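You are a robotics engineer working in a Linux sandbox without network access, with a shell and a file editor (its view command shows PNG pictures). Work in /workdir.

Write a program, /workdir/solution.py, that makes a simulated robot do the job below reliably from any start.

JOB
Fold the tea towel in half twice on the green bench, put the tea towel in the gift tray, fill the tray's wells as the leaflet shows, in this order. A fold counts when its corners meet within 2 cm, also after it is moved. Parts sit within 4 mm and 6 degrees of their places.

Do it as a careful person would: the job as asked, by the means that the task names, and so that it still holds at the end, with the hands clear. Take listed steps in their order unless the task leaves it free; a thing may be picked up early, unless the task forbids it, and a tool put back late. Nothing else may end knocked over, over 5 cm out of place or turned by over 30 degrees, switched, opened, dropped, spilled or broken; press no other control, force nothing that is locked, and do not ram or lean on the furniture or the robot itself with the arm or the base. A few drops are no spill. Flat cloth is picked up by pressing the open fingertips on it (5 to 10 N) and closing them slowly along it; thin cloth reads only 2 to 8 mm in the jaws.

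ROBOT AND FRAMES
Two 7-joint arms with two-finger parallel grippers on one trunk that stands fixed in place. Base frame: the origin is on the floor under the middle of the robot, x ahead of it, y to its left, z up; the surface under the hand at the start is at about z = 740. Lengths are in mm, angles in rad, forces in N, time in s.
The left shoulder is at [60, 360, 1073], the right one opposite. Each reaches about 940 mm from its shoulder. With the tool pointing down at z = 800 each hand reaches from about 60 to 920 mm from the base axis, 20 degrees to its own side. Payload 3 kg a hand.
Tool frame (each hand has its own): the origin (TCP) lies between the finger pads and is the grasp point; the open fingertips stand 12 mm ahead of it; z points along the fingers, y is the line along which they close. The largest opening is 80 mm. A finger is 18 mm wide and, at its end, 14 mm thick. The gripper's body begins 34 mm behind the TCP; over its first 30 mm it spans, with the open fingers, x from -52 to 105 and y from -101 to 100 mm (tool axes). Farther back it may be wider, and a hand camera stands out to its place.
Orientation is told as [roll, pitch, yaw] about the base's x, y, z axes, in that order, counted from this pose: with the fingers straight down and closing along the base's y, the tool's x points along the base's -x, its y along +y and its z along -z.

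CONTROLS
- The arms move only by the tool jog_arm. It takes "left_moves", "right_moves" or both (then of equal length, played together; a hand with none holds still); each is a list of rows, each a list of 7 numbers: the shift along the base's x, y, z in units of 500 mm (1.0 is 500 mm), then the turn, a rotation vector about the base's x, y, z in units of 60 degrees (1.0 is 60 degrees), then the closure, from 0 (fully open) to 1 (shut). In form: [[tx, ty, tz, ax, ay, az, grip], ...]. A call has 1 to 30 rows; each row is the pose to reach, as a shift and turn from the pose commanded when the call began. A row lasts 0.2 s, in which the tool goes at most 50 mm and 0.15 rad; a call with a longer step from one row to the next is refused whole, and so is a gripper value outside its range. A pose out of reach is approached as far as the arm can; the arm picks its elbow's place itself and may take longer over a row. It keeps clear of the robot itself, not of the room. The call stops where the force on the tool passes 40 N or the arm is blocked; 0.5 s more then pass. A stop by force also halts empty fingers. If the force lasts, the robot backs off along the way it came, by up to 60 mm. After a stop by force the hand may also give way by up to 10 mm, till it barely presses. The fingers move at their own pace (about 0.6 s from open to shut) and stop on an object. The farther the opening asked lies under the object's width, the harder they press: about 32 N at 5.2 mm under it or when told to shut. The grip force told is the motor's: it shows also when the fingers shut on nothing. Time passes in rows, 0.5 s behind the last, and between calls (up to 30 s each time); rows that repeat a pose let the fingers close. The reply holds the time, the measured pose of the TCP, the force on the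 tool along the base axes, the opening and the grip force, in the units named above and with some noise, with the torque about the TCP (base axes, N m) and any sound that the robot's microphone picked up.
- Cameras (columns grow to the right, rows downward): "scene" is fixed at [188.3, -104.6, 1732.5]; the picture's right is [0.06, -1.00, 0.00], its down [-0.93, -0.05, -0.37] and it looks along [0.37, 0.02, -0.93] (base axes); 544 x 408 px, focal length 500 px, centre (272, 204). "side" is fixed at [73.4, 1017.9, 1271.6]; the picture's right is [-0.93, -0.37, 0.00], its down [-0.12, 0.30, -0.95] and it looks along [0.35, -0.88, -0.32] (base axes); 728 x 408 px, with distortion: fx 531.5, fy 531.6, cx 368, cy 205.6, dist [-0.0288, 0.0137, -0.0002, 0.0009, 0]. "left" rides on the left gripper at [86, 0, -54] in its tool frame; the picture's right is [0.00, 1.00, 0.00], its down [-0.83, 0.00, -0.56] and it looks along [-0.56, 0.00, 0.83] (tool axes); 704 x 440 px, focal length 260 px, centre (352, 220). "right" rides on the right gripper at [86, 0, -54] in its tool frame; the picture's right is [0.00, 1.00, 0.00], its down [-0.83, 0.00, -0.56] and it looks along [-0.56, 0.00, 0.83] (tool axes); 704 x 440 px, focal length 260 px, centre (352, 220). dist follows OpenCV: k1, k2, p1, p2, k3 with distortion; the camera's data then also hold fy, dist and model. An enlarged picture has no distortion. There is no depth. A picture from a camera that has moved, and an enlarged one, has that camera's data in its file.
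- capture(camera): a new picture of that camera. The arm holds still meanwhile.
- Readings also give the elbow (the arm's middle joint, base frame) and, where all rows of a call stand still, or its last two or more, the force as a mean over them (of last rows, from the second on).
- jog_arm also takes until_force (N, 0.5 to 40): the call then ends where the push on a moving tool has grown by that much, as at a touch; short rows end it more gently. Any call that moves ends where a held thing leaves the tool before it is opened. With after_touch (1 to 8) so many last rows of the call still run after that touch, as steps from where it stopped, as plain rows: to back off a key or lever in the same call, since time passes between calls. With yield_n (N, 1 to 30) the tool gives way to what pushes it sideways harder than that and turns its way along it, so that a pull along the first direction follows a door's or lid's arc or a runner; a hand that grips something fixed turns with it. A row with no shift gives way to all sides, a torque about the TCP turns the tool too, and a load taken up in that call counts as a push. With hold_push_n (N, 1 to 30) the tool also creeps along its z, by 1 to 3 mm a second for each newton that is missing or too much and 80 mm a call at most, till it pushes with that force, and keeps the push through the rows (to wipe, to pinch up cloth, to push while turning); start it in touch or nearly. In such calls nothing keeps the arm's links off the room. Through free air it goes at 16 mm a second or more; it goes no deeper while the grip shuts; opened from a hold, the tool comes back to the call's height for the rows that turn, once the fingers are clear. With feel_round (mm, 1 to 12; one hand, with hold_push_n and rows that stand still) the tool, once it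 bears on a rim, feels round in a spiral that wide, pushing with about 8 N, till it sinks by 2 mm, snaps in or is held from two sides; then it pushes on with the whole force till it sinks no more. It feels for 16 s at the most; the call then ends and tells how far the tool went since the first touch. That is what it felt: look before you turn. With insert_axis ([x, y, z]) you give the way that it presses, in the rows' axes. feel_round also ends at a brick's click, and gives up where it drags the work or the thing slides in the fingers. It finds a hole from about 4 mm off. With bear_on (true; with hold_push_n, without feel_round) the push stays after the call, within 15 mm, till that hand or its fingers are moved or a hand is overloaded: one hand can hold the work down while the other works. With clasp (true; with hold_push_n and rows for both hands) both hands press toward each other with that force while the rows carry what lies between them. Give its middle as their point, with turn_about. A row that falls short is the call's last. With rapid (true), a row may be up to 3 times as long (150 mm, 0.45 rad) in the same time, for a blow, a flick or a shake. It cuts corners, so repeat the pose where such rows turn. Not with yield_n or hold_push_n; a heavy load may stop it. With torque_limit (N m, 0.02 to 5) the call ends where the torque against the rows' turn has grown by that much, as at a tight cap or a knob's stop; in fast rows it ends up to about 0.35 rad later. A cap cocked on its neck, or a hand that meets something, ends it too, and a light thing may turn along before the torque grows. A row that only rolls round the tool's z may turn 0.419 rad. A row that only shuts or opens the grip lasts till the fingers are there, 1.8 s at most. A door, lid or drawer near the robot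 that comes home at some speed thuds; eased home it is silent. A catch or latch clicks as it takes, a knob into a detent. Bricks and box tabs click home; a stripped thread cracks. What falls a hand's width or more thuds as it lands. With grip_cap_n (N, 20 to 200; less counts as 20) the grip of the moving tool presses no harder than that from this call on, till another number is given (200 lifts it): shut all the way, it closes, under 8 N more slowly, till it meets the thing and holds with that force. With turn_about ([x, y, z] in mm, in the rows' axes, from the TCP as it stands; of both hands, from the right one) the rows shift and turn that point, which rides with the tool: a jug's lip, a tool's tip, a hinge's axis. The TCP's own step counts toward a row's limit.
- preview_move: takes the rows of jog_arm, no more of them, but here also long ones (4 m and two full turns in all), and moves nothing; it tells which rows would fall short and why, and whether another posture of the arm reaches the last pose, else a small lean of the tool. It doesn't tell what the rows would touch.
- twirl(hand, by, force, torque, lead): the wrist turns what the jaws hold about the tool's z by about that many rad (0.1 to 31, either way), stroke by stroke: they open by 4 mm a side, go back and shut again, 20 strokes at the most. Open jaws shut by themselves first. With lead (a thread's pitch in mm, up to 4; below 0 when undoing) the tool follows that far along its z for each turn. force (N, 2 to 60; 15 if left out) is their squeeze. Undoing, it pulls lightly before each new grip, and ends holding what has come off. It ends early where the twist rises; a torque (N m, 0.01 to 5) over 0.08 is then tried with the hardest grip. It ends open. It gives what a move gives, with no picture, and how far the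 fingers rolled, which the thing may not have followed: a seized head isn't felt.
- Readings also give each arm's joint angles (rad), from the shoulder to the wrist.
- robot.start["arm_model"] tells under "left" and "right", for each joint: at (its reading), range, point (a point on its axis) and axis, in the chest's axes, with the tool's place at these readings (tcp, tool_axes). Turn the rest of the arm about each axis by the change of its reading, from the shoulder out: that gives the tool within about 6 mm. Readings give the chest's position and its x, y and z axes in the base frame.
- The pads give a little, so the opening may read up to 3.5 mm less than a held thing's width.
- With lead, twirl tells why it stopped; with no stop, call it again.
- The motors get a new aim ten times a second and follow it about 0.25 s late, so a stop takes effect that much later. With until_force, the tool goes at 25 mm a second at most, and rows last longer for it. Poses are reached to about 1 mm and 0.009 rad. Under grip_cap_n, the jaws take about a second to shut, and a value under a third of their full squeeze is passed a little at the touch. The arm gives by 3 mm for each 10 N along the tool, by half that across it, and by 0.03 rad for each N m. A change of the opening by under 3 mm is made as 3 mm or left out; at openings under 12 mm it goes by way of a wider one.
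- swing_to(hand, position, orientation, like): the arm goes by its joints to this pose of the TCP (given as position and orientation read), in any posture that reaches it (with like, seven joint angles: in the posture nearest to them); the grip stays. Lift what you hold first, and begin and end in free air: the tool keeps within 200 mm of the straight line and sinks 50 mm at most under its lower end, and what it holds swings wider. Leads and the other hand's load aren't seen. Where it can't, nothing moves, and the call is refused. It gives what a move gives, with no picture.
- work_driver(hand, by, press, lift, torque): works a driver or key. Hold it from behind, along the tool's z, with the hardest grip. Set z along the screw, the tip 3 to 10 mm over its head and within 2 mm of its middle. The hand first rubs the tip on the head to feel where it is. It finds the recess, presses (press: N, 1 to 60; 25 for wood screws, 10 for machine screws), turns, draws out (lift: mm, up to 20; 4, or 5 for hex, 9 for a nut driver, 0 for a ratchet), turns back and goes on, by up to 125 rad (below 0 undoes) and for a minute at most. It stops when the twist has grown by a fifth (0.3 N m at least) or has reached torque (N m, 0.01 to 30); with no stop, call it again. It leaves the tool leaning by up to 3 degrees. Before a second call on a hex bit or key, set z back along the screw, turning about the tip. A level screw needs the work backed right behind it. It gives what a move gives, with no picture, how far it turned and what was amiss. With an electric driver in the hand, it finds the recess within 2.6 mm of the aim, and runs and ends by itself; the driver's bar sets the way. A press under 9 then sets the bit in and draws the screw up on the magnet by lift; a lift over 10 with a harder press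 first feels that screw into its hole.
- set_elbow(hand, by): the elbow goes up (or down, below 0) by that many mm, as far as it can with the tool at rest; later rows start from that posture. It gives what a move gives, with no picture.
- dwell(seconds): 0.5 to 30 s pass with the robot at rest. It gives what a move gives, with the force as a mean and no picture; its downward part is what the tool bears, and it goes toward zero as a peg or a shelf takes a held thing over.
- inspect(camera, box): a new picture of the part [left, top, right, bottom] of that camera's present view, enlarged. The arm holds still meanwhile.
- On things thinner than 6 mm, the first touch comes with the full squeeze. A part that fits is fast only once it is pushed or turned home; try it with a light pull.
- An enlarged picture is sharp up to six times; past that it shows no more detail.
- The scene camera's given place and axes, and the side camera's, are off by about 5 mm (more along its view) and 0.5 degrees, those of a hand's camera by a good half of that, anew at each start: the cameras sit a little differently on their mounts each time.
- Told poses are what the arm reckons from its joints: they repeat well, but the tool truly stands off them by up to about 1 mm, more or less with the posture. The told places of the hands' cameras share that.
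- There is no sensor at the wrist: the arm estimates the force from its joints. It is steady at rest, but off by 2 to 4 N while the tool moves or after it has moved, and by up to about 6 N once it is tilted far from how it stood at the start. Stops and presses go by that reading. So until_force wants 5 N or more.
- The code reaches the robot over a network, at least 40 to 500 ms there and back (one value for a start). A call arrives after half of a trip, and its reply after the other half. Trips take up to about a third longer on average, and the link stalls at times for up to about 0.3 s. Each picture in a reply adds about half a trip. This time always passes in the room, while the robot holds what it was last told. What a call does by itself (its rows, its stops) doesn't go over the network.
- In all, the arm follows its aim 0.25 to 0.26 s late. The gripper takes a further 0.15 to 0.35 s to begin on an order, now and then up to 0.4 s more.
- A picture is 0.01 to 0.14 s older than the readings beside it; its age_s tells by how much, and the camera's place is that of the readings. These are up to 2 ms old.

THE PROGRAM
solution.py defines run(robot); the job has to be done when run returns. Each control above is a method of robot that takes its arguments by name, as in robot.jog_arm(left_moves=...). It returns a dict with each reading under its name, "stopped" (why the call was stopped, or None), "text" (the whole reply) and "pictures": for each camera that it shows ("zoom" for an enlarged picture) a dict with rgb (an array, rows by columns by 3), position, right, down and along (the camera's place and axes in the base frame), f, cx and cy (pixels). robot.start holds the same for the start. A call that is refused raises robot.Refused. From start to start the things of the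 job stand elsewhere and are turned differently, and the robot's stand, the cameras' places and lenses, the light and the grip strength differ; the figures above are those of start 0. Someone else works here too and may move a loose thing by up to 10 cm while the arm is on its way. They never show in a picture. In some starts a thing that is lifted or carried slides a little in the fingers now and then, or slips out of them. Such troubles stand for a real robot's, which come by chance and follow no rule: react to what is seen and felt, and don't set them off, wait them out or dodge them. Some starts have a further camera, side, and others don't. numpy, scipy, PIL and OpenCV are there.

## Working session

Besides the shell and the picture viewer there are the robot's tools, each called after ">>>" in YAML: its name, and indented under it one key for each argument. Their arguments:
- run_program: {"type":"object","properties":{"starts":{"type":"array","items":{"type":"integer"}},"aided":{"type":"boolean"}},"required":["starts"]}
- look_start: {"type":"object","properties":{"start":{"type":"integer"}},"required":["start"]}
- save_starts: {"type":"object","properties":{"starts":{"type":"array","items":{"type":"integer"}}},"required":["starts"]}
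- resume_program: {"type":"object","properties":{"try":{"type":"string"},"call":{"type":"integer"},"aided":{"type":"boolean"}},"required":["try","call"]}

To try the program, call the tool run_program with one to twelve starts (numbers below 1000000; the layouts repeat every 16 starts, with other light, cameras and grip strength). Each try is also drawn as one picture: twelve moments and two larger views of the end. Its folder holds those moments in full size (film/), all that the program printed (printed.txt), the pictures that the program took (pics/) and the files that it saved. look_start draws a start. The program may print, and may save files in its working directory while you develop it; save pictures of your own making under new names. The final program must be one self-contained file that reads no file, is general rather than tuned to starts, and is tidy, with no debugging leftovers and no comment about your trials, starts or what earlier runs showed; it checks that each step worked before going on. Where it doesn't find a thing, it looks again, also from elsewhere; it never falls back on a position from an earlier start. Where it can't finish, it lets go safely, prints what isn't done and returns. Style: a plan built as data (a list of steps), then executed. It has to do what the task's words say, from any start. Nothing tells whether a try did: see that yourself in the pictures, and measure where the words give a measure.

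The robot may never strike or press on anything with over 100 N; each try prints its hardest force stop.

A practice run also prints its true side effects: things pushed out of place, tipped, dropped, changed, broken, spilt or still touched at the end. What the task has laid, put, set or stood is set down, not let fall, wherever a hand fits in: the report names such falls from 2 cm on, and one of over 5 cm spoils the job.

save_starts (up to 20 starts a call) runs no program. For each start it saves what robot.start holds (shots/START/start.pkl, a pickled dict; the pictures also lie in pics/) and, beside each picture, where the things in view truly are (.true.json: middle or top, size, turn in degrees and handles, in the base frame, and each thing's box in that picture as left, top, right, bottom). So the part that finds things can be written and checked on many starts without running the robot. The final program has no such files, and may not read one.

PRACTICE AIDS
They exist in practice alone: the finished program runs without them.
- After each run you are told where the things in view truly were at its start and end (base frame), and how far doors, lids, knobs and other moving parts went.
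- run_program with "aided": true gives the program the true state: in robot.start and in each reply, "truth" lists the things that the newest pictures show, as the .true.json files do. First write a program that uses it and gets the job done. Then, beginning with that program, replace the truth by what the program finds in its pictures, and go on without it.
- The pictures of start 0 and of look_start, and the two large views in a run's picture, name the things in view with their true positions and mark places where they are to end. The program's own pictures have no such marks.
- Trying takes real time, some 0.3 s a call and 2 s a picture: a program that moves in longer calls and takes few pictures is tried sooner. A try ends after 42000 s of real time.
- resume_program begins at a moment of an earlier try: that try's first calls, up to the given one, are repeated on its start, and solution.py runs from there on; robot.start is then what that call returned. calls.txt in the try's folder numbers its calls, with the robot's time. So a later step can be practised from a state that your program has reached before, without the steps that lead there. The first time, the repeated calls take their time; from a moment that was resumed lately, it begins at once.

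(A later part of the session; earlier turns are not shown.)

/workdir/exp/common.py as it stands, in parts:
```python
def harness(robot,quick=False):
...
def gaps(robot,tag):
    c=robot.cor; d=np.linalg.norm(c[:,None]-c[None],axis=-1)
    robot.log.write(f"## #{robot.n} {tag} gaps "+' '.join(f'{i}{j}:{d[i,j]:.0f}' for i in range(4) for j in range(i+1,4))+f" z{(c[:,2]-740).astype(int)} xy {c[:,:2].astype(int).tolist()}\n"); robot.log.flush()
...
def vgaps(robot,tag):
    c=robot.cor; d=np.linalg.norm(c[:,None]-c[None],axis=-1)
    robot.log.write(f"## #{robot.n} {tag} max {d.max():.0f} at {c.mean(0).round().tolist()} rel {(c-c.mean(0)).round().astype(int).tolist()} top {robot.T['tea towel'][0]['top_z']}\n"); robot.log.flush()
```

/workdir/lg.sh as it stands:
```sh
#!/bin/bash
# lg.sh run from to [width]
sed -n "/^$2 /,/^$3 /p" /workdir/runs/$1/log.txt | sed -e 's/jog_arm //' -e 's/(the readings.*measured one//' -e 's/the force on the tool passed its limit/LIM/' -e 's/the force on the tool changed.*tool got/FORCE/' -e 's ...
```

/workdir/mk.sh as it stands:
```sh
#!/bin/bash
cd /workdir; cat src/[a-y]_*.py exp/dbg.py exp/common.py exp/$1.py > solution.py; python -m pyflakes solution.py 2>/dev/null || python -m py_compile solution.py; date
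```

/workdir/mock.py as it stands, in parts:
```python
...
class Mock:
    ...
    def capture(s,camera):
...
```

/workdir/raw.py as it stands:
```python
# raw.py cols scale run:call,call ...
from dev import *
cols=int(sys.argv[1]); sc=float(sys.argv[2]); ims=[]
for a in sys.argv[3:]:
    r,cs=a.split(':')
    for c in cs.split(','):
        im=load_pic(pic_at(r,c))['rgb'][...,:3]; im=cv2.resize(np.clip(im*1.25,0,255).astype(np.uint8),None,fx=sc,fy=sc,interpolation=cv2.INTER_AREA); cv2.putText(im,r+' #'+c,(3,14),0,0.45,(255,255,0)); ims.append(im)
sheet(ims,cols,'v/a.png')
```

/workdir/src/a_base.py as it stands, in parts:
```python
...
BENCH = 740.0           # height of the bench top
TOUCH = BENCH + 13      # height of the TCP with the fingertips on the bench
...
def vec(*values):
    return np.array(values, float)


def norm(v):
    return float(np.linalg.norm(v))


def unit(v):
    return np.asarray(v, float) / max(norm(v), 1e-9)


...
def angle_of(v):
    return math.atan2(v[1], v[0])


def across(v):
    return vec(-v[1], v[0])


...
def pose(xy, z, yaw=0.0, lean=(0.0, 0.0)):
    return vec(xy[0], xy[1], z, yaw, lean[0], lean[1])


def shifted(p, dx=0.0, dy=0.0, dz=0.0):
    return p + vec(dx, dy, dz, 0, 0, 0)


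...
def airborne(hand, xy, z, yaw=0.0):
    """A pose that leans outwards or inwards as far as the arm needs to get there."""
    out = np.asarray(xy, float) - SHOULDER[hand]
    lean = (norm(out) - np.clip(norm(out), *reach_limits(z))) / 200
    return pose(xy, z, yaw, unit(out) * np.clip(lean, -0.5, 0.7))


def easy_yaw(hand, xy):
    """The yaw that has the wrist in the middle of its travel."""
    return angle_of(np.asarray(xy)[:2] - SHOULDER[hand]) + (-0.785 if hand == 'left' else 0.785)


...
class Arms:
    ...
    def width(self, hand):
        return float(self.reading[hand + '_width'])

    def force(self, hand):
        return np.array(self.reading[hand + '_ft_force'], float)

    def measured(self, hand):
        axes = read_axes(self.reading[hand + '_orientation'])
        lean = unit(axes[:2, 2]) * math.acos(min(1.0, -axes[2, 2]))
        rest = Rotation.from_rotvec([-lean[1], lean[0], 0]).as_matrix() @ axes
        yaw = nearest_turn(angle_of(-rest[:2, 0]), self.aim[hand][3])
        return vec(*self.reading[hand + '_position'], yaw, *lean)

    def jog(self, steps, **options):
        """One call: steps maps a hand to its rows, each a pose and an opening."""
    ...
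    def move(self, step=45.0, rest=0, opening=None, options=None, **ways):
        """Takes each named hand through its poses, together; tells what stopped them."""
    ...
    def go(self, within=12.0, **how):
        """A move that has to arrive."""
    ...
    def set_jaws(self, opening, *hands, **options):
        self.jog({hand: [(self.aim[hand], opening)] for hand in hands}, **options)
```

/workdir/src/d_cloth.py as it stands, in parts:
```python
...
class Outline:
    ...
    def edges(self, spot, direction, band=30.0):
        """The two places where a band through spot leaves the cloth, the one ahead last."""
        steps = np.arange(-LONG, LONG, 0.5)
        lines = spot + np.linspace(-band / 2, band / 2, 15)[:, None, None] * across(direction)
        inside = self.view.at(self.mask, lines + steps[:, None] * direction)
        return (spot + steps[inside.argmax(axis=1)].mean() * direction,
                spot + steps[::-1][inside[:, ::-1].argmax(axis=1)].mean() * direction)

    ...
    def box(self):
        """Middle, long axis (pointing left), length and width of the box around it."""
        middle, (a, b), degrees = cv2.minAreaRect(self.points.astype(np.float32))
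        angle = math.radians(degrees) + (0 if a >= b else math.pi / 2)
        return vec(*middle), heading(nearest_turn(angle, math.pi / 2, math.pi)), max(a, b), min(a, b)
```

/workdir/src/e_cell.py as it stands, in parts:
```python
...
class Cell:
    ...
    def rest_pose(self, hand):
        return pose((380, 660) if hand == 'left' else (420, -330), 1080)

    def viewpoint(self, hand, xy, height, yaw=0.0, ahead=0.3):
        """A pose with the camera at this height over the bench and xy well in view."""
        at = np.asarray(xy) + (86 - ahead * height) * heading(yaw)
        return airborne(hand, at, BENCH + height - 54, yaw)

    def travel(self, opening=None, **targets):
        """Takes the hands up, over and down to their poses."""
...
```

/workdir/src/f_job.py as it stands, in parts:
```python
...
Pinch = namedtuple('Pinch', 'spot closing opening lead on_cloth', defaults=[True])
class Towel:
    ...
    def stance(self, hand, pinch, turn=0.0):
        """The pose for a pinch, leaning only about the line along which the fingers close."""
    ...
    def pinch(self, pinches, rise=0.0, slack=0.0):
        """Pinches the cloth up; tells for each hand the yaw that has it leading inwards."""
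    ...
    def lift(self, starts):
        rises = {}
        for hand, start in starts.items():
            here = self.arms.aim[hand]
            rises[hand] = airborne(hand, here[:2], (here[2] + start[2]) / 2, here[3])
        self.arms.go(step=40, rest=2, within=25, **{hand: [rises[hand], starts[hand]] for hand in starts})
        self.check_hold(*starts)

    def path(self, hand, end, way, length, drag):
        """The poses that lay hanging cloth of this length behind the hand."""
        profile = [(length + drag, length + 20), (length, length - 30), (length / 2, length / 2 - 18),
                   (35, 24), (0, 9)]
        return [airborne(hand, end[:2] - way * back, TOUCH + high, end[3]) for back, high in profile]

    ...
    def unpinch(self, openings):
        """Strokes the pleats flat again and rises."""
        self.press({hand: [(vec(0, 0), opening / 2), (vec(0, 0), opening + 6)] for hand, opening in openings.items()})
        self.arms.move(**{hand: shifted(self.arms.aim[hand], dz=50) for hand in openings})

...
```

```bash
cd /workdir; grep '^##' runs/034_start22/log.txt | cut -c1-220
```

```text
##    look #2 box 461 324 area 101 open 0.97 near -1 far 2 R 2 L 1 skew 10 z[7 0 0 0]
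## #6 press [2.8, 2.8] 11.6 s moved [[17, 1, -2], [-15, 3, 0], [-36, 10, 0], [17, 5, 0]] top 765.0
## #6 time: 316.1left_position: [525.0, 487.5, 754.0]left_orientation: [0.004, 0.0, -1.555]left_ft_force: [-0.7, -1.1, 6.2]left_mean force: [-0.74, -0.95, 6.77]left_torque: [-0.08, -0.19, 0.02]left_wi
## #8 {'left': ([149., 149.]), 'right': ([165.2, 161. ])} [[27.8 11. ] [14.2 17.5]]
## #9 press [45.1, 45.1] 2.6 s moved [[-17, 6, 1], [18, 2, 0], [29, -8, 2], [-14, -6, 0]] top 753.0
## #10 the pleats for the first fold are lopsided
##    look #12 box 458 325 area 99 open 0.96 near 6 far 5 R -1 L 10 skew 5 z[6 0 0 2]
## #16 press [2.5, 2.5] 7.6 s moved [[18, -5, -1], [-18, -7, 0], [-10, 3, -2], [19, 6, 0]] top 763.0
## #16 time: 337.0left_position: [522.1, 480.6, 753.8]left_orientation: [0.002, -0.002, -1.547]left_ft_force: [0.5, -0.3, 6.9]left_mean force: [0.2, -0.62, 6.57]left_torque: [0.07, -0.03, -0.18]left_wi
## #18 {'left': ([146.8, 147. ]), 'right': ([165. , 160.5])} [[ 8.8 15. ] [15.  13.8]]
##    look #24 box 465 166 area 52 open 0.51 near -4 far -2 R 316 L 314 skew 2 z[0 0 4 1]
## #24 fold1 gaps 01:5 02:454 03:454 12:452 13:452 23:6 z[1 5 2 1] xy [[605, 53], [608, 55], [610, 507], [604, 507]]
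## #25 RESUME gaps 01:5 02:454 03:454 12:452 13:452 23:6 z[1 5 2 1] xy [[605, 53], [608, 55], [610, 507], [604, 507]]
## #26 TEST 0 40 7 80
## #27 press [2.2] 4.0 s moved [[-3, 11, 0], [-2, 16, 1], [-1, -17, 1], [-2, -10, 2]] top 758.0
## #29 press [45.4] 2.4 s moved [[1, -10, 0], [2, -11, 0], [1, 11, -1], [0, 10, 0]] top 756.0
## #31 TEST 96 40 10 80
## #32 press [3.1] 7.4 s moved [[0, 17, 0], [-1, 17, 0], [-3, -13, -1], [-2, -13, -1]] top 779.0
## #32 time: 375.3left_position: [525.7, 377.6, 754.3]left_orientation: [0.002, -0.004, -0.002]left_ft_force: [-0.6, -0.8, 11.2]left_mean force: [-0.55, -0.49, 9.55]left_torque: [0.04, -0.23, -0.06]lef
## #34 press [45.9] 2.2 s moved [[0, -2, 0], [0, -2, 0], [2, 18, 1], [1, 17, 0]] top 760.0
## #36 TEST -96 44 7 80
## #37 press [2.5] 7.0 s moved [[-9, 1, 0], [-20, 8, -1], [0, 0, 0], [0, 0, 0]] top 768.0
## #37 time: 387.9left_position: [525.6, 193.7, 754.4]left_orientation: [-0.002, 0.0, 0.004]left_ft_force: [0.1, -0.1, 7.2]left_mean force: [-0.07, -0.36, 6.5]left_torque: [0.05, 0.0, -0.06]left_width:
## #39 press [49.6] 2.4 s moved [[1, -7, 0], [3, -14, -1], [0, 0, 0], [0, 0, 0]] top 757.0
## #41 TEST 0 44 10 80
## #42 press [3.9] 3.6 s moved [[-16, 18, 0], [-13, 16, 0], [-1, -15, 0], [-1, -13, 0]] top 781.0
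## #44 press [50.1] 7.0 s moved [[-6, -24, 0], [-6, -24, 0], [5, 12, 0], [5, 12, 0]] top 759.0
## #44 time: 404.0left_position: [518.1, 288.7, 754.6]left_orientation: [0.0, -0.002, -0.03]left_ft_force: [0.1, -0.2, 5.3]left_mean force: [0.06, -0.25, 5.48]left_torque: [-0.04, -0.15, -0.19]left_wid
## #46 TEST 48 40 7 30
## #47 press [1.7] 7.4 s moved [[0, 3, 0], [0, 2, 0], [-17, -7, 0], [-16, -4, 0]] top 765.0
## #47 time: 414.2left_position: [464.6, 342.1, 754.6]left_orientation: [-0.002, 0.0, -0.08]left_ft_force: [-1.4, 0.2, 9.1]left_mean force: [-0.09, 0.71, 6.49]left_torque: [-0.24, -0.06, -0.17]left_wid
## #49 press [45.4] 2.4 s moved [[0, -2, 0], [0, -2, 0], [16, 5, 0], [17, 6, 1]] top 759.0
## #51 TEST -48 48 5 80
## #52 press [3.1] 4.0 s moved [[3, 17, 0], [4, 17, 0], [1, -12, 0], [1, -11, 1]] top 773.0
## #54 press [53.5] 2.4 s moved [[0, -10, 0], [-1, -10, 0], [2, 10, 0], [1, 10, 0]] top 757.0
## #56 TEST 0 72 7 80
## #57 press [3.4] 4.3 s moved [[2, 26, 0], [3, 25, 0], [-8, -24, -1], [-7, -24, -1]] top 787.0
## #59 press [77.0] 7.7 s moved [[-5, -20, 0], [-5, -20, 0], [6, 32, 0], [5, 33, 0]] top 763.0
## #59 time: 440.9left_position: [513.6, 293.5, 754.5]left_orientation: [0.0, 0.005, -0.089]left_ft_force: [0.0, 0.5, 5.8]left_mean force: [-0.42, 0.23, 5.77]left_torque: [-0.13, -0.11, -0.23]left_widt
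## #60 end gaps 01:4 02:437 03:448 12:435 13:446 23:14 z[1 4 2 3] xy [[573, 72], [572, 74], [614, 507], [607, 519]]
```

```bash
cd /workdir && cat > exp/g3.py <<'E'
W2,TIP=72,0.0
def run(robot):
    robot,cell,t,A,note,look,flat=harness(robot,True)
    pr=t.press
    def press(strokes,**k):
        c=robot.cor.copy(); t0=A.reading['time']; r=pr(strokes,**k); print('press',[A.width(h) for h in strokes],round(A.reading['time']-t0,1),'s moved',(robot.cor-c).astype(int).tolist(),'top',robot.T['tea towel'][0]['top_z']); return r
    t.press=press
    def profile(xy):
        cell.travel(left=cell.rest_pose('left'),right=pose(xy+vec(0,-170),790,math.pi/2,(0,0.25)),opening=80)
        robot.inspect(camera='right',box=[232,230,472,380])
    o=look(say=False); middle,axis,_,_=o.box()
    spot=np.mean(o.edges(middle,axis,70),axis=0); spot=np.mean(o.edges(spot,across(axis),60),axis=0)
    cell.travel(right=pose((spot[0]-170,spot[1]-300),1080,math.pi/2-0.4))
    t.pinch({'left':Pinch(spot,axis,W2,axis)}); robot.capture(camera='right'); robot.capture(camera='left')
    cell.travel(right=cell.rest_pose('right'))
    end=vec(max(cell.near+100,390),t.right_y+90); yaw=A.aim['left'][3]+math.pi/2-angle_of(axis); yaw+=math.copysign(math.pi/2,easy_yaw('left',end)-yaw)
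    P=t.path('left',pose(end,0,yaw),vec(-1,0),225,60); t.lift({'left':P[0]}); vgaps(robot,'hang')
    tipped=pose(end,TOUCH+12,yaw,(TIP,0))
    A.go(step=30,left=[*P[1:3],shifted(tipped,50,0,25),tipped]); vgaps(robot,'laid')
    A.set_jaws(56,'left'); A.go(left=shifted(tipped,dz=70)); vgaps(robot,'released')
    profile(end); vgaps(robot,'RESUME')
    st=pose(end-vec(8,0),TOUCH+4,0,(0.1,0)); A.opening['right']=64; cell.travel(right=shifted(st,dz=6)); A.go(step=3,right=st); robot.capture(camera='right')
    A.jog({'right':[(st,w) for w in (48,32,16,0)]}); vgaps(robot,f"regrasp w{A.width('right')} F{A.force('right')}"); robot.capture(camera='right')
    yaw=0; C=vec(502,-293); end=pose(C-vec(88,0),0,yaw)
    t.lift({'right':airborne('right',A.aim['right'][:2]+vec(150,0),TOUCH+275,yaw)}); vgaps(robot,f"hang w{A.width('right')}")
    way=[airborne('right',end[:2]+vec(b,0),TOUCH+h,yaw) for b,h in [(235,275),(235,212),(200,185),(110,100),(50,45)]]
    A.go(step=30,right=way[:1],rest=2); vgaps(robot,'over'); A.go(step=30,right=way[1:2]); vgaps(robot,'down')
    tipped=pose(end[:2],TOUCH+22,yaw,(0.3,0))
    A.go(step=25,right=way[2:]+[tipped]); vgaps(robot,'laid')
    A.set_jaws(28,'right'); A.go(step=20,right=[shifted(tipped,-10,0,25),pose(end[:2]-vec(20,0),BENCH+120,yaw)])
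    cell.travel(right=cell.viewpoint('right',C,300),opening=80); robot.capture(camera='right'); vgaps(robot,'in tray')
E
./mk.sh g3
```

```text
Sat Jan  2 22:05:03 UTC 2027
```

>>> resume_program:
  try: "034_start22"
  call: 149
  aided: true

```text
start 22: the program ran to its end; ended at 421 s after 27 calls; force stops 0; side effects: none; picture: runs/035_start22/film.png
truly, at the start (base frame, mm): tea towel middle [489.0, 156.0, 758.0], its own corners [[401.0, 120.0, 741.0], [460.0, 44.0, 741.0], [519.0, 269.0, 741.0], [532.0, 320.0, 741.0]], 28% lying open; green bench top [695.0, -50.0, 740.0], turned 90.0 degrees; gift tray top [500.0, -293.0, 744.0], turned 90.0 degrees; copper cup middle [791.0, -47.0, 770.0], turned 67.0 degrees; copper cup middle [595.0, -81.0, 770.0], turned 21.0 degrees; tea tin middle [729.0, -365.0, 775.0], turned -179.0 degrees; pocket flask middle [743.0, -196.0, 820.0], turned 31.0 degrees; gift tray middle [500.0, -330.0, 757.0], turned -90.0 degrees
truly, at the end (base frame, mm): tea towel middle [528.0, -290.0, 760.0], its own corners [[558.0, -154.0, 782.0], [591.0, -371.0, 745.0], [614.0, -314.0, 767.0], [656.0, -230.0, 744.0]], 26% lying open; green bench top [695.0, -50.0, 740.0], turned 90.0 degrees; gift tray top [500.0, -293.0, 744.0], turned 90.0 degrees; copper cup middle [791.0, -47.0, 770.0], turned 67.0 degrees; copper cup middle [595.0, -81.0, 770.0], turned 21.0 degrees; tea tin middle [729.0, -365.0, 775.0], turned -179.0 degrees; pocket flask middle [743.0, -196.0, 820.0], turned 31.0 degrees; gift tray middle [500.0, -330.0, 757.0], turned -90.0 degrees
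```

```bash
cd /workdir; grep '^##' runs/035_start22/log.txt | cut -c1-220; grep -E '^[0-9]+ (capture|inspect)' runs/035_start22/log.txt | cut -d' ' -f1 | paste -sd, > /tmp/c; python raw.py 3 0.6 035_start22:$(cat /tmp/c)
```

```text
## #5 press [3.6] 7.5 s moved [[0, 26, 0], [1, 32, 2], [3, -34, 2], [0, -25, 3]] top 775.0
## #9 hang max 50 at [702.0, 88.0, 780.0] rel [[-9, 3, -8], [-24, 2, 10], [23, -14, 12], [9, 9, -12]] top 1017.0
## #10 laid max 54 at [624.0, 93.0, 742.0] rel [[6, 5, 1], [-28, -10, -1], [3, -11, 1], [19, 16, 0]] top 784.0
## #12 released max 54 at [624.0, 93.0, 742.0] rel [[6, 5, 0], [-28, -10, -1], [3, -11, 1], [19, 16, 0]] top 771.0
## #14 RESUME max 54 at [624.0, 93.0, 742.0] rel [[6, 5, 0], [-28, -10, -1], [3, -11, 1], [19, 16, 0]] top 771.0
## #18 regrasp w2.2 F[-1.4 -1.5 -1.2] max 52 at [622.0, 92.0, 742.0] rel [[6, 6, 0], [-26, -10, -1], [0, -14, -1], [20, 16, 1]] top 772.0
## #20 hang w2.2 max 125 at [584.0, 132.0, 778.0] rel [[-7, 9, -35], [-46, -40, 14], [16, -7, 59], [38, 38, -37]] top 1029.0
## #21 over max 207 at [640.0, -268.0, 778.0] rel [[-49, 116, -37], [-20, -84, 13], [27, -50, 60], [43, 18, -37]] top 1030.0
## #22 down max 228 at [634.0, -272.0, 754.0] rel [[-46, 132, 0], [-24, -96, -8], [23, -58, 20], [47, 22, -12]] top 966.0
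## #23 laid max 222 at [605.0, -268.0, 762.0] rel [[-47, 112, 20], [-14, -104, -16], [8, -46, 12], [52, 38, -16]] top 798.0
## #27 in tray max 223 at [605.0, -267.0, 760.0] rel [[-47, 113, 22], [-14, -104, -14], [9, -47, 8], [51, 37, -16]] top 795.0
```

View /workdir/v/a.png

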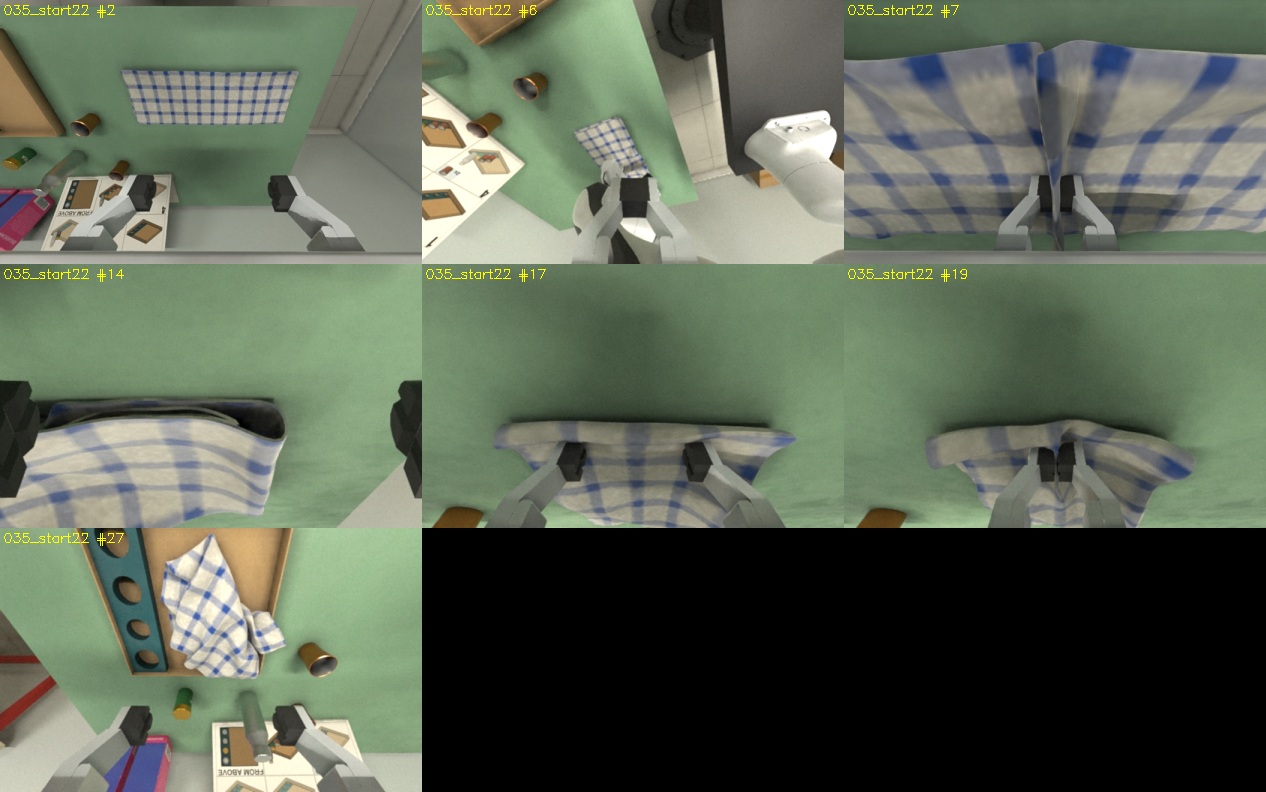

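```bash
cd /workdir && cat > exp/g4.py <<'E'
def run(robot):
    robot,cell,t,A,note,look,flat=harness(robot,True)
    pr=t.press
    def press(strokes,**k):
        c=robot.cor.copy(); t0=A.reading['time']; r=pr(strokes,**k); print('press',[A.width(h) for h in strokes],round(A.reading['time']-t0,1),'s moved',(robot.cor-c).astype(int).tolist(),'top',robot.T['tea towel'][0]['top_z']); return r
    t.press=press
    A.move(right=shifted(A.aim['right'],dz=5)); robot.capture(camera='right')
    for s,w,push,d,rows in ((0,72,7,25,2),(0,72,12,25,8),(0,44,7,20,2),(96,80,5,25,8),(-96,60,16,25,4)):
        c=robot.cor[:,:2]; a=c[np.argsort(c[:,1])]; R,L=a[:2].mean(0),a[2:].mean(0); ax=unit(L-R); spot=(R+L)/2+s*ax+across(ax)*d
        A.opening['left']=w; st=pose(spot,TOUCH+6,angle_of(ax)-math.pi/2-math.pi); cell.travel(left=st); print('TEST',s,w,push,d,rows)
        t.press({'left':[(vec(0,0),w*(1-(i+1)/rows)) for i in range(rows)]},push=push); robot.inspect(camera='left',box=[252,200,452,350])
        here=A.aim['left'].copy(); c=robot.cor.copy(); A.move(step=20,rest=2,left=shifted(here,dz=35)); robot.inspect(camera='left',box=[252,150,452,330]); print('up',A.width('left'),(robot.cor-c).astype(int).tolist())
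        A.move(step=20,left=shifted(here,dz=6))
        t.unpinch({'left':min(w,74)})
    gaps(robot,'end')
E
./mk.sh g4
```

```text
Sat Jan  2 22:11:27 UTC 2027
```

>>> resume_program:
  try: "034_start22"
  call: 149
  aided: true

```text
start 22: the program ran to its end; ended at 433 s after 43 calls; force stops 0; side effects: none; picture: runs/036_start22/film.png
truly, at the start (base frame, mm): tea towel middle [489.0, 156.0, 758.0], its own corners [[401.0, 120.0, 741.0], [460.0, 44.0, 741.0], [519.0, 269.0, 741.0], [532.0, 320.0, 741.0]], 28% lying open; green bench top [695.0, -50.0, 740.0], turned 90.0 degrees; gift tray top [500.0, -293.0, 744.0], turned 90.0 degrees; copper cup middle [791.0, -47.0, 770.0], turned 67.0 degrees; copper cup middle [595.0, -81.0, 770.0], turned 21.0 degrees; tea tin middle [729.0, -365.0, 775.0], turned -179.0 degrees; pocket flask middle [743.0, -196.0, 820.0], turned 31.0 degrees; gift tray middle [500.0, -330.0, 757.0], turned -90.0 degrees
truly, at the end (base frame, mm): tea towel middle [567.0, 294.0, 744.0], its own corners [[667.0, 110.0, 741.0], [666.0, 123.0, 747.0], [640.0, 499.0, 741.0], [628.0, 509.0, 743.0]], 47% lying open; green bench top [695.0, -50.0, 740.0], turned 90.0 degrees; gift tray top [500.0, -293.0, 744.0], turned 90.0 degrees; copper cup middle [791.0, -47.0, 770.0], turned 67.0 degrees; copper cup middle [595.0, -81.0, 770.0], turned 21.0 degrees; tea tin middle [729.0, -365.0, 775.0], turned -179.0 degrees; pocket flask middle [743.0, -196.0, 820.0], turned 31.0 degrees; gift tray middle [500.0, -330.0, 757.0], turned -90.0 degrees; gift leaflet middle [949.0, -79.0, 873.0], turned -87.0 degrees
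```

```bash
cd /workdir; grep '^##' runs/036_start22/log.txt | cut -c1-220; grep -E '^[0-9]+ (inspect)' runs/036_start22/log.txt | cut -d' ' -f1 | paste -sd, > /tmp/c; python raw.py 4 0.55 036_start22:$(cat /tmp/c)
```

```text
## #4 TEST 0 72 7 25 2
## #5 press [5.3] 7.8 s moved [[18, 32, 0], [19, 36, 1], [18, -35, 1], [19, -34, 0]] top 775.0
## #8 up 3.6 [[0, 1, 0], [1, 3, 1], [4, -11, -1], [4, -11, 0]]
## #10 press [77.3] 2.7 s moved [[-7, -32, 0], [-8, -32, -1], [-16, 37, 0], [-16, 37, 0]] top 753.0
## #12 TEST 0 72 12 25 8
## #13 press [4.2] 5.5 s moved [[20, 32, 0], [18, 31, 0], [17, -32, 0], [17, -31, 0]] top 774.0
## #16 up 4.2 [[-1, 0, 0], [1, 4, 1], [2, -7, 0], [2, -7, 0]]
## #18 press [78.1] 2.2 s moved [[-7, -30, 0], [-7, -30, -1], [-19, 37, 0], [-19, 36, 0]] top 752.0
## #20 TEST 0 44 7 20 2
## #21 press [2.8] 7.2 s moved [[8, 15, 0], [7, 13, 0], [9, -12, 1], [9, -11, 0]] top 769.0
## #24 up 2.8 [[0, 0, 0], [0, 1, 0], [4, -5, -1], [0, -1, 2]]
## #26 press [49.3] 2.2 s moved [[-2, -5, 0], [-2, -5, 0], [-4, 12, 0], [-4, 12, 0]] top 758.0
## #28 TEST 96 80 5 25 8
## #29 press [4.2] 6.1 s moved [[13, 22, 0], [11, 20, -1], [26, -48, 1], [26, -40, 0]] top 774.0
## #32 up 4.2 [[2, 5, 0], [2, 5, 0], [9, -13, -2], [10, -9, 0]]
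## #34 press [79.8] 2.7 s moved [[1, 0, 0], [1, 0, 0], [-12, 44, -2], [-14, 40, -1]] top 774.0
## #36 TEST -96 60 16 25 4
## #37 press [14.0] 4.4 s moved [[11, 26, 1], [10, 26, 2], [-2, 4, -1], [0, 2, -2]] top 761.0
## #40 up 3.6 [[4, 6, -1], [4, 21, -4], [-1, 3, 0], [-3, 3, 1]]
## #42 press [65.8] 2.2 s moved [[-1, -8, -1], [2, -9, -4], [0, 0, 0], [0, 0, 0]] top 764.0
## #43 end gaps 01:14 02:390 03:401 12:377 13:388 23:16 z[1 7 1 3] xy [[667, 110], [666, 123], [640, 499], [628, 509]]
```

View /workdir/v/a.png

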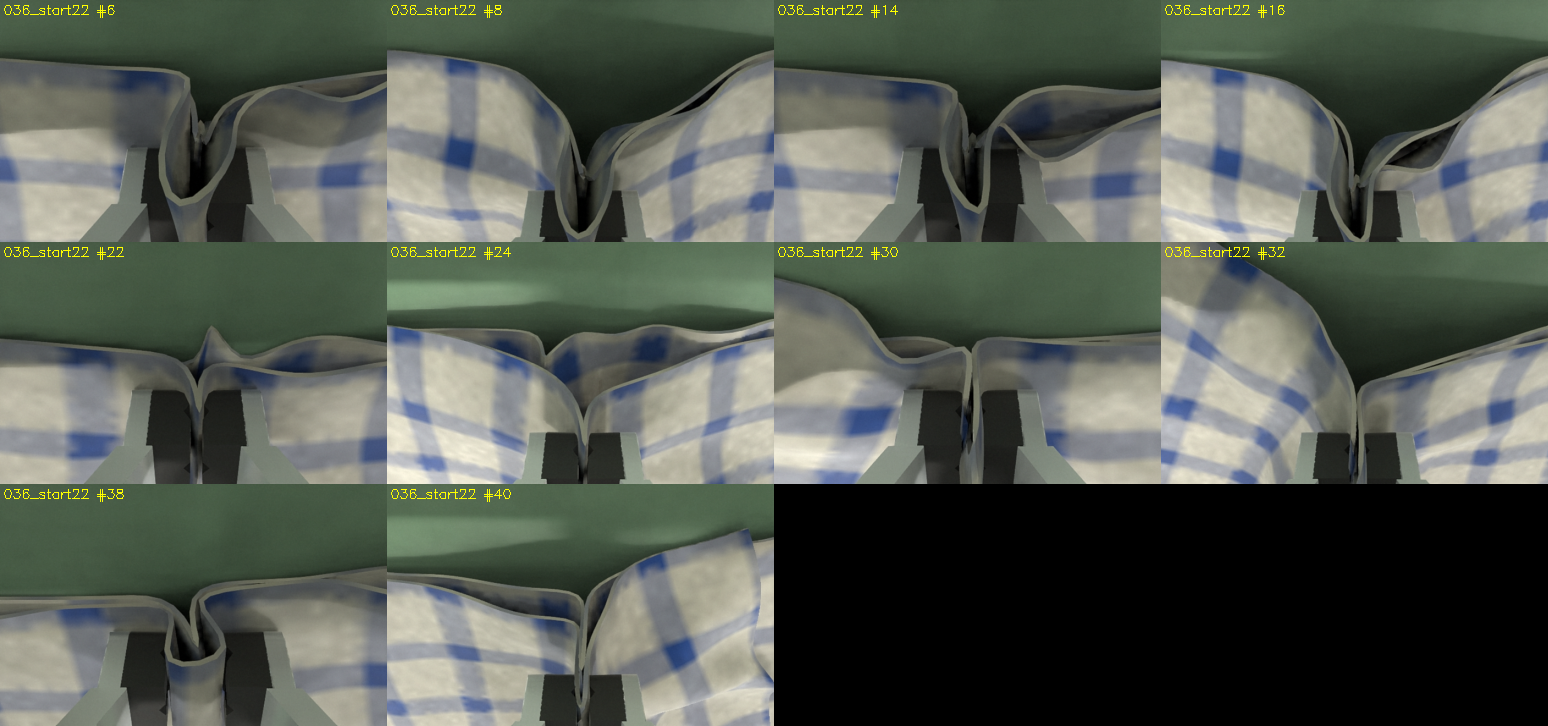

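```bash
cd /workdir && ./lg.sh 035_start22 4 13 | grep -v '^##' | cut -c1-150; ./lg.sh 034_start22 15 22 | grep -v '^##' | cut -c1-150
```

```text
4 pinch>travel t=365  | l [536 282 758] F[-1 0 1] w72.0 | r [367 -19 1080] F[-1 -1 1] w0.0
5 pinch>press>press t=372  | l [537 282 754] F[-2 1 8] w3.6 | r [367 -19 1080] F[-0 -2 0] w0.0
      [605 79 741] [609 87 747] [613 473 744] [604 482 744] open 0.44 top 775.0
6 capture 
7 capture 
8 travel t=376  | l [537 281 754] F[-1 1 5] w3.6 | r [420 -330 1080] F[-1 -0 -1] w0.0
9 lift t=380  | l [714 150 999] F[-0 -0 -1] w3.6 | r [420 -330 1080] F[-1 -2 -0] w0.0
      [693 91 772] [678 90 790] [725 74 792] [711 97 768] open 0.06 top 1017.0
10  t=383  | l [430 150 766] F[0 0 1] w3.6 | r [420 -330 1080] F[-2 -2 0] w0.0
      [630 98 743] [596 83 741] [627 82 743] [643 109 742] open 0.24 top 784.0
11 set_jaws t=385  | l [429 150 765] F[0 -0 0] w55.7 | r [420 -330 1080] F[-2 -2 0] w0.0
12  t=386  | l [430 150 835] F[-1 0 -0] w55.7 | r [420 -330 1080] F[-1 -2 -0] w0.0
13 profile>travel t=392  | l [379 660 1080] F[-0 0 -0] w79.8 | r [430 -20 790] F[-2 -1 -0] w80.1
15 capture fold_lengthwise>hems
16 fold_lengthwise>press>press t=337  | l [522 481 754] F[0 -0 7] w2.5 | r [533 83 754] F[-1 -0 6] w2.5
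      [389 53 746] [674 62 741] [665 517 741] [384 508 741] open 0.9 top 763.0
17 capture fold_lengthwise>hems
18 capture fold_lengthwise>hems
19 fold_lengthwise>drape>lift t=340  | l [679 477 932] F[-2 -0 -0] w2.5 | r [680 79 932] F[-1 -1 -1] w2.5
      [666 53 773] [691 55 774] [683 506 773] [677 506 774] open 0.1 top 935.0
20 fold_lengthwise>drape t=343  | l [459 478 769] F[-1 1 -0] w2.5 | r [459 80 768] F[-1 0 0] w2.5
      [605 53 741] [608 54 745] [610 507 742] [604 507 741] open 0.5 top 772.0
21 fold_lengthwise>drape>set_jaws t=344  | l [460 477 769] F[-1 1 0] w40.6 | r [459 80 768] F[-1 1 0] w39.5
22 fold_lengthwise>drape t=346  | l [409 477 839] F[1 0 0] w40.6 | r [409 79 838] F[-1 -2 -1] w39.5
```

```bash
cd /workdir && cat > exp/g5.py <<'E'
W2,TIP,IN,OFF=72,0.25,30,0
def run(robot):
    robot,cell,t,A,note,look,flat=harness(robot,True)
    pr=t.press
    def press(strokes,**k):
        c=robot.cor.copy(); t0=A.reading['time']; r=pr(strokes,**k); print('press',[A.width(h) for h in strokes],round(A.reading['time']-t0,1),'s moved',(robot.cor-c).astype(int).tolist(),'top',robot.T['tea towel'][0]['top_z']); return r
    t.press=press
    def rel(h,tag): c=robot.cor; print(tag,f'w{A.width(h)} F{A.force(h)} max {np.linalg.norm(c[:,None]-c[None],axis=-1).max():.0f}',(c-A.measured(h)[:3]).round().astype(int).tolist(),'top',robot.T['tea towel'][0]['top_z'])
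    def profile(xy):
        cell.travel(left=cell.rest_pose('left'),right=pose(xy+vec(80,-130),790,math.pi/2,(0,0.25)),opening=80); robot.capture(camera='right')
        robot.inspect(camera='right',box=[152,190,552,380])
    o=look(say=False); middle,axis,_,_=o.box()
    spot=np.mean(o.edges(middle+30*-across(axis),axis,70),axis=0)+OFF*axis; spot=o.edges(spot,-across(axis),60)[1]+IN*across(axis)
    cell.travel(right=cell.rest_pose('right'))
    t.pinch({'left':Pinch(spot,axis,W2,axis)})
    end=vec(max(cell.near+100,390),t.right_y+40); yaw=A.aim['left'][3]-angle_of(axis)
    P=t.path('left',pose(end,0,yaw),vec(-1,0),225,60); t.lift({'left':P[0]}); rel('left','hang')
    tipped=pose(end,TOUCH+6,yaw,(TIP,0))
    A.go(step=30,left=[*P[1:3],shifted(tipped,60,0,30)]); rel('left','low'); A.go(step=15,left=[shifted(tipped,15,0,2),tipped]); rel('left','laid')
    A.set_jaws(50,'left'); A.go(left=shifted(tipped,-15,0,70)); vgaps(robot,'released')
    profile(end); vgaps(robot,'RESUME')
    yaw=math.pi/2
    st=pose(end-vec(8,0),TOUCH+4,yaw,(0.1,0)); A.opening['right']=64; cell.travel(right=shifted(st,dz=6)); A.go(step=3,right=st); robot.inspect(camera='right',box=[202,180,502,380])
    A.jog({'right':[(st,w) for w in (48,32,16,0)]}); rel('right','regrasp'); robot.inspect(camera='right',box=[202,180,502,380])
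    C=vec(502,-293); end=pose(C-vec(88,80-IN),0,yaw)
    t.lift({'right':airborne('right',A.aim['right'][:2]+vec(150,0),TOUCH+275,yaw)}); rel('right','hang')
    way=[airborne('right',end[:2]+vec(b,0),TOUCH+h,yaw) for b,h in [(235,275),(235,212),(200,185),(110,100)]]
    A.go(step=30,right=way[:1],rest=2); rel('right','over'); A.go(step=30,right=way[1:2]); rel('right','down')
    tipped=pose(end[:2],TOUCH+10,yaw,(TIP,0))
    A.go(step=25,right=way[2:]+[shifted(tipped,60,0,30)]); A.go(step=15,right=[shifted(tipped,15,0,2),tipped]); rel('right','laid')
    A.set_jaws(28,'right'); A.go(step=20,right=[shifted(tipped,-10,0,30),pose(end[:2]-vec(20,0),BENCH+120,yaw)])
    cell.travel(right=cell.viewpoint('right',C,300),opening=80); robot.capture(camera='right'); vgaps(robot,'in tray')
E
./mk.sh g5
cat > show.sh <<'E'
#!/bin/bash
# show.sh run cols scale [kinds]
cd /workdir; grep -E "^[0-9]+ (${4:-capture|inspect})" runs/$1/log.txt | cut -d' ' -f1 | paste -sd, > /tmp/c; python raw.py $2 $3 $1:$(cat /tmp/c)
E
chmod +x show.sh
```

```text
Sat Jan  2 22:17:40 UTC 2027
```

>>> resume_program:
  try: "034_start22"
  call: 149
  aided: true

```text
start 22: the program ran to its end; ended at 412 s after 27 calls; force stops 0; side effects: none; picture: runs/037_start22/film.png
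truly, at the start (base frame, mm): tea towel middle [489.0, 156.0, 758.0], its own corners [[401.0, 120.0, 741.0], [460.0, 44.0, 741.0], [519.0, 269.0, 741.0], [532.0, 320.0, 741.0]], 28% lying open; green bench top [695.0, -50.0, 740.0], turned 90.0 degrees; gift tray top [500.0, -293.0, 744.0], turned 90.0 degrees; copper cup middle [791.0, -47.0, 770.0], turned 67.0 degrees; copper cup middle [595.0, -81.0, 770.0], turned 21.0 degrees; tea tin middle [729.0, -365.0, 775.0], turned -179.0 degrees; pocket flask middle [743.0, -196.0, 820.0], turned 31.0 degrees; gift tray middle [500.0, -330.0, 757.0], turned -90.0 degrees
truly, at the end (base frame, mm): tea towel middle [512.0, -312.0, 754.0], its own corners [[611.0, -406.0, 789.0], [610.0, -352.0, 745.0], [593.0, -398.0, 780.0], [596.0, -393.0, 769.0]], 26% lying open; green bench top [695.0, -50.0, 740.0], turned 90.0 degrees; gift tray top [500.0, -293.0, 744.0], turned 90.0 degrees; copper cup middle [791.0, -47.0, 770.0], turned 67.0 degrees; copper cup middle [595.0, -81.0, 770.0], turned 21.0 degrees; tea tin middle [729.0, -365.0, 775.0], turned -179.0 degrees; pocket flask middle [743.0, -196.0, 820.0], turned 31.0 degrees; gift tray middle [500.0, -330.0, 757.0], turned -90.0 degrees
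```

```bash
cd /workdir; grep '^##' runs/037_start22/log.txt | cut -c1-220; ./show.sh 037_start22 3 0.65
```

```text
## #5 press [3.9] 3.6 s moved [[24, 34, 0], [25, 37, 1], [21, -36, 0], [22, -36, 0]] top 775.0
## #6 hang w3.9 F[-0.2  0.8 -1.1] max 51 [[-7, -86, -199], [-12, -70, -190], [11, -45, -202], [-1, -36, -206]] top 1018.0
## #7 low w3.9 F[-1.   0.3 -0.1] max 64 [[156, -81, -45], [120, -48, -47], [180, -40, -31], [160, -35, -45]] top 807.0
## #8 laid w4.2 F[1.5 0.5 4. ] max 50 [[190, -80, -17], [151, -49, -19], [196, -41, -16], [192, -34, -16]] top 779.0
## #10 released max 49 at [611.0, 49.0, 743.0] rel [[7, -29, 0], [-31, 2, -2], [14, 10, 1], [10, 17, 1]] top 765.0
## #13 RESUME max 49 at [611.0, 49.0, 743.0] rel [[7, -29, 0], [-31, 2, -2], [14, 10, 1], [10, 17, 1]] top 765.0
## #17 regrasp w9.5 F[-0.6 -1.1  2.3] max 49 [[190, -82, -16], [152, -52, -18], [182, -53, -12], [184, -41, -15]] top 774.0
## #19 hang w7.8 F[-1.1 -0.9 -1.3] max 45 [[-8, -99, -204], [-18, -56, -202], [14, -69, -185], [0, -56, -194]] top 1044.0
## #20 over w7.8 F[-1.6 -1.9 -0.1] max 53 [[8, -100, -204], [-11, -51, -204], [27, -72, -183], [15, -58, -193]] top 1043.0
## #21 down w7.8 F[ 0.2  0.4 -1.3] max 68 [[10, -91, -208], [-13, -27, -211], [17, -76, -183], [9, -60, -193]] top 980.0
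## #23 laid w8.1 F[ 0.7 -2.7  4.1] max 70 [[197, -64, 25], [195, -9, -19], [178, -55, 17], [181, -50, 5]] top 789.0
## #27 in tray max 70 at [602.0, -387.0, 771.0] rel [[8, -19, 18], [8, 35, -26], [-10, -11, 9], [-6, -6, -2]] top 789.0
```

View /workdir/v/a.png

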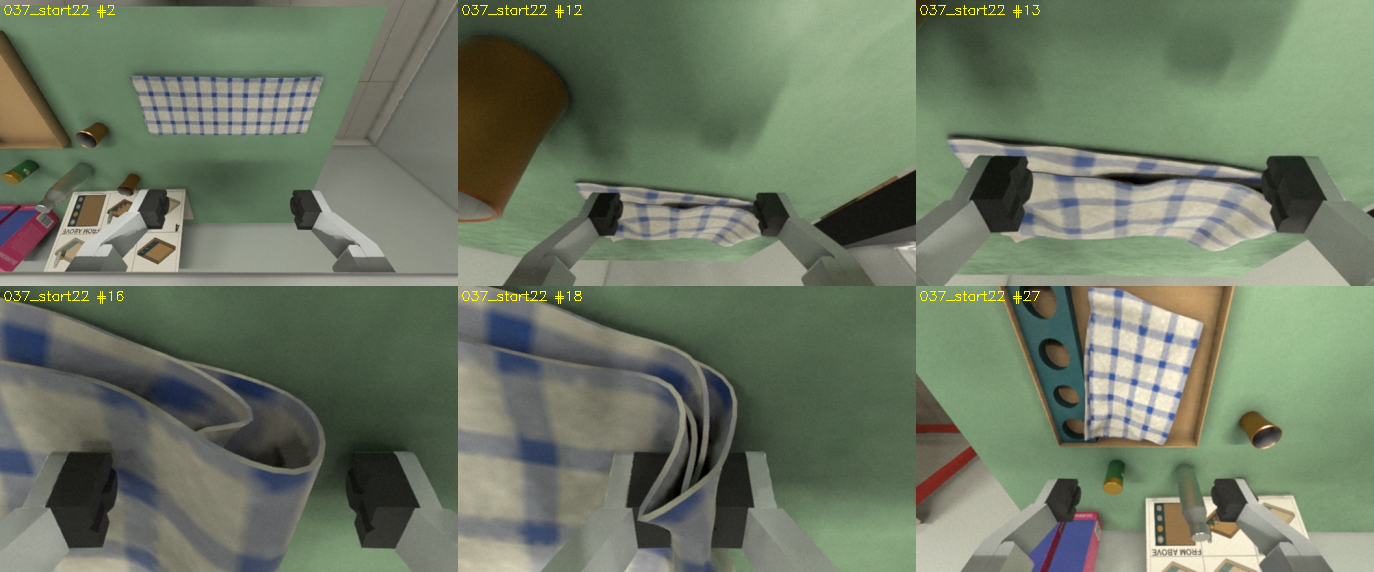

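```bash
cd /workdir && cat > exp/g6.py <<'E'
GATHERS,TIP,OFF=(72,52),0.25,0
def run(robot):
    robot,cell,t,A,note,look,flat=harness(robot,True)
    pr=t.press
    def press(strokes,**k):
        c=robot.cor.copy(); t0=A.reading['time']; r=pr(strokes,**k); print('press',[A.width(h) for h in strokes],round(A.reading['time']-t0,1),'s moved',(robot.cor-c).astype(int).tolist(),'top',robot.T['tea towel'][0]['top_z']); return r
    t.press=press
    def rel(h,tag): c=robot.cor; print(tag,f'w{A.width(h)} max {np.linalg.norm(c[:,None]-c[None],axis=-1).max():.0f}',(c-A.measured(h)[:3]).round().astype(int).tolist(),'top',robot.T['tea towel'][0]['top_z'])
    o=look(say=False); middle,axis,_,_=o.box()
    spot=np.mean(o.edges(middle,axis,70),axis=0)+OFF*axis; spot=np.mean(o.edges(spot,-across(axis),60),axis=0)
    st=t.stance('left',Pinch(spot,axis,0,axis)); A.opening['left']=GATHERS[0]
    cell.travel(right=pose((420,-200),1000,math.pi/2,(0,0.3)),left=st)
    for i,w in enumerate(GATHERS):
        if i:
            A.move(left=shifted(st,dz=2)); A.set_jaws(w,'left'); rel('left','open')
        t.press({'left':[(vec(0,0),w/2),(vec(0,0),0)]})
    end=vec(max(cell.near+100,390),t.right_y+90); yaw=A.aim['left'][3]-angle_of(axis)
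    L=225-sum(GATHERS)/2+25
    P=[airborne('left',end+vec(b,0),BENCH+h,yaw) for b,h in [(L+90,L+40),(L-30,L-30),(L/2,L/2+5)]]
    t.lift({'left':P[0]}); rel('left','hang')
    tipped=pose(end,TOUCH+6,yaw,(TIP,0))
    A.go(step=30,left=P[1]); rel('left','swept')
    A.go(step=30,left=[P[2],shifted(tipped,60,0,30)]); rel('left','low'); A.go(step=15,left=[shifted(tipped,15,0,2),tipped]); rel('left','laid')
    A.set_jaws(50,'left'); A.go(left=shifted(tipped,-15,0,70)); vgaps(robot,'released')
    cell.travel(left=cell.rest_pose('left'),right=pose(end+vec(90,-110),850,math.pi/2,(0,0.1)),opening=80); robot.inspect(camera='right',box=[152,130,552,380])
    vgaps(robot,'RESUME')
    if np.linalg.norm(robot.cor[:,None]-robot.cor[None],axis=-1).max()>27: return
    yaw=math.pi/2
    st=pose(end-vec(8,0),TOUCH+4,yaw,(0.1,0)); A.opening['right']=70; cell.travel(right=shifted(st,dz=6)); A.go(step=3,right=st)
    A.jog({'right':[(st,w) for w in (48,32,16,0)]}); rel('right','regrasp')
    C=vec(502,-293); end=pose(C-vec(78,0),0,yaw)
    t.lift({'right':airborne('right',A.aim['right'][:2]+vec(150,0),TOUCH+265,yaw)}); rel('right','hang')
    way=[airborne('right',end[:2]+vec(b,0),BENCH+h,yaw) for b,h in [(225,L+70),(225,L+12),(185,L-12),(100,105)]]
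    A.go(step=30,right=way[:1],rest=2); rel('right','over'); A.go(step=30,right=way[1:2]); rel('right','down')
    tipped=pose(end[:2],TOUCH+10,yaw,(TIP,0))
    A.go(step=25,right=way[2:]+[shifted(tipped,60,0,30)]); A.go(step=15,right=[shifted(tipped,15,0,2),tipped]); rel('right','laid')
    A.set_jaws(34,'right'); A.go(step=20,right=[shifted(tipped,-10,0,30),pose(end[:2]-vec(20,0),BENCH+120,yaw)])
    cell.travel(right=cell.viewpoint('right',C,300),opening=80); robot.capture(camera='right'); vgaps(robot,'in tray')
E
./mk.sh g6
```

```text
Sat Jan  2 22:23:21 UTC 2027
```

>>> resume_program:
  try: "034_start22"
  call: 149
  aided: true

```text
start 22: the program ran to its end; ended at 391 s after 15 calls; force stops 0; side effects: none; picture: runs/038_start22/film.png
truly, at the start (base frame, mm): tea towel middle [489.0, 156.0, 758.0], its own corners [[401.0, 120.0, 741.0], [460.0, 44.0, 741.0], [519.0, 269.0, 741.0], [532.0, 320.0, 741.0]], 28% lying open; green bench top [695.0, -50.0, 740.0], turned 90.0 degrees; gift tray top [500.0, -293.0, 744.0], turned 90.0 degrees; copper cup middle [791.0, -47.0, 770.0], turned 67.0 degrees; copper cup middle [595.0, -81.0, 770.0], turned 21.0 degrees; tea tin middle [729.0, -365.0, 775.0], turned -179.0 degrees; pocket flask middle [743.0, -196.0, 820.0], turned 31.0 degrees; gift tray middle [500.0, -330.0, 757.0], turned -90.0 degrees
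truly, at the end (base frame, mm): tea towel middle [504.0, 155.0, 750.0], its own corners [[624.0, 91.0, 742.0], [592.0, 101.0, 741.0], [610.0, 75.0, 742.0], [631.0, 97.0, 744.0]], 26% lying open; green bench top [695.0, -50.0, 740.0], turned 90.0 degrees; gift tray top [500.0, -293.0, 744.0], turned 90.0 degrees; copper cup middle [791.0, -47.0, 770.0], turned 67.0 degrees; copper cup middle [595.0, -81.0, 770.0], turned 21.0 degrees; tea tin middle [729.0, -365.0, 775.0], turned -179.0 degrees; pocket flask middle [743.0, -196.0, 820.0], turned 31.0 degrees; gift tray middle [500.0, -330.0, 757.0], turned -90.0 degrees; gift leaflet middle [949.0, -79.0, 873.0], turned -87.0 degrees
```

```bash
cd /workdir && sed -i '1s/.*/GATHERS,TIP,OFF=(44,76),0.25,0/' exp/g6.py && ./mk.sh g6
```

```text
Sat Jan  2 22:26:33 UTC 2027
```

>>> resume_program:
  try: "034_start22"
  call: 149
  aided: true

```text
start 22: the program ran to its end; ended at 393 s after 15 calls; force stops 0; side effects: none; picture: runs/039_start22/film.png
truly, at the start (base frame, mm): tea towel middle [489.0, 156.0, 758.0], its own corners [[401.0, 120.0, 741.0], [460.0, 44.0, 741.0], [519.0, 269.0, 741.0], [532.0, 320.0, 741.0]], 28% lying open; green bench top [695.0, -50.0, 740.0], turned 90.0 degrees; gift tray top [500.0, -293.0, 744.0], turned 90.0 degrees; copper cup middle [791.0, -47.0, 770.0], turned 67.0 degrees; copper cup middle [595.0, -81.0, 770.0], turned 21.0 degrees; tea tin middle [729.0, -365.0, 775.0], turned -179.0 degrees; pocket flask middle [743.0, -196.0, 820.0], turned 31.0 degrees; gift tray middle [500.0, -330.0, 757.0], turned -90.0 degrees
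truly, at the end (base frame, mm): tea towel middle [505.0, 156.0, 746.0], its own corners [[625.0, 82.0, 745.0], [593.0, 87.0, 741.0], [614.0, 81.0, 746.0], [634.0, 111.0, 744.0]], 27% lying open; green bench top [695.0, -50.0, 740.0], turned 90.0 degrees; gift tray top [500.0, -293.0, 744.0], turned 90.0 degrees; copper cup middle [791.0, -47.0, 770.0], turned 67.0 degrees; copper cup middle [595.0, -81.0, 770.0], turned 21.0 degrees; tea tin middle [729.0, -365.0, 775.0], turned -179.0 degrees; pocket flask middle [743.0, -196.0, 820.0], turned 31.0 degrees; gift tray middle [500.0, -330.0, 757.0], turned -90.0 degrees; gift leaflet middle [949.0, -79.0, 873.0], turned -87.0 degrees
```

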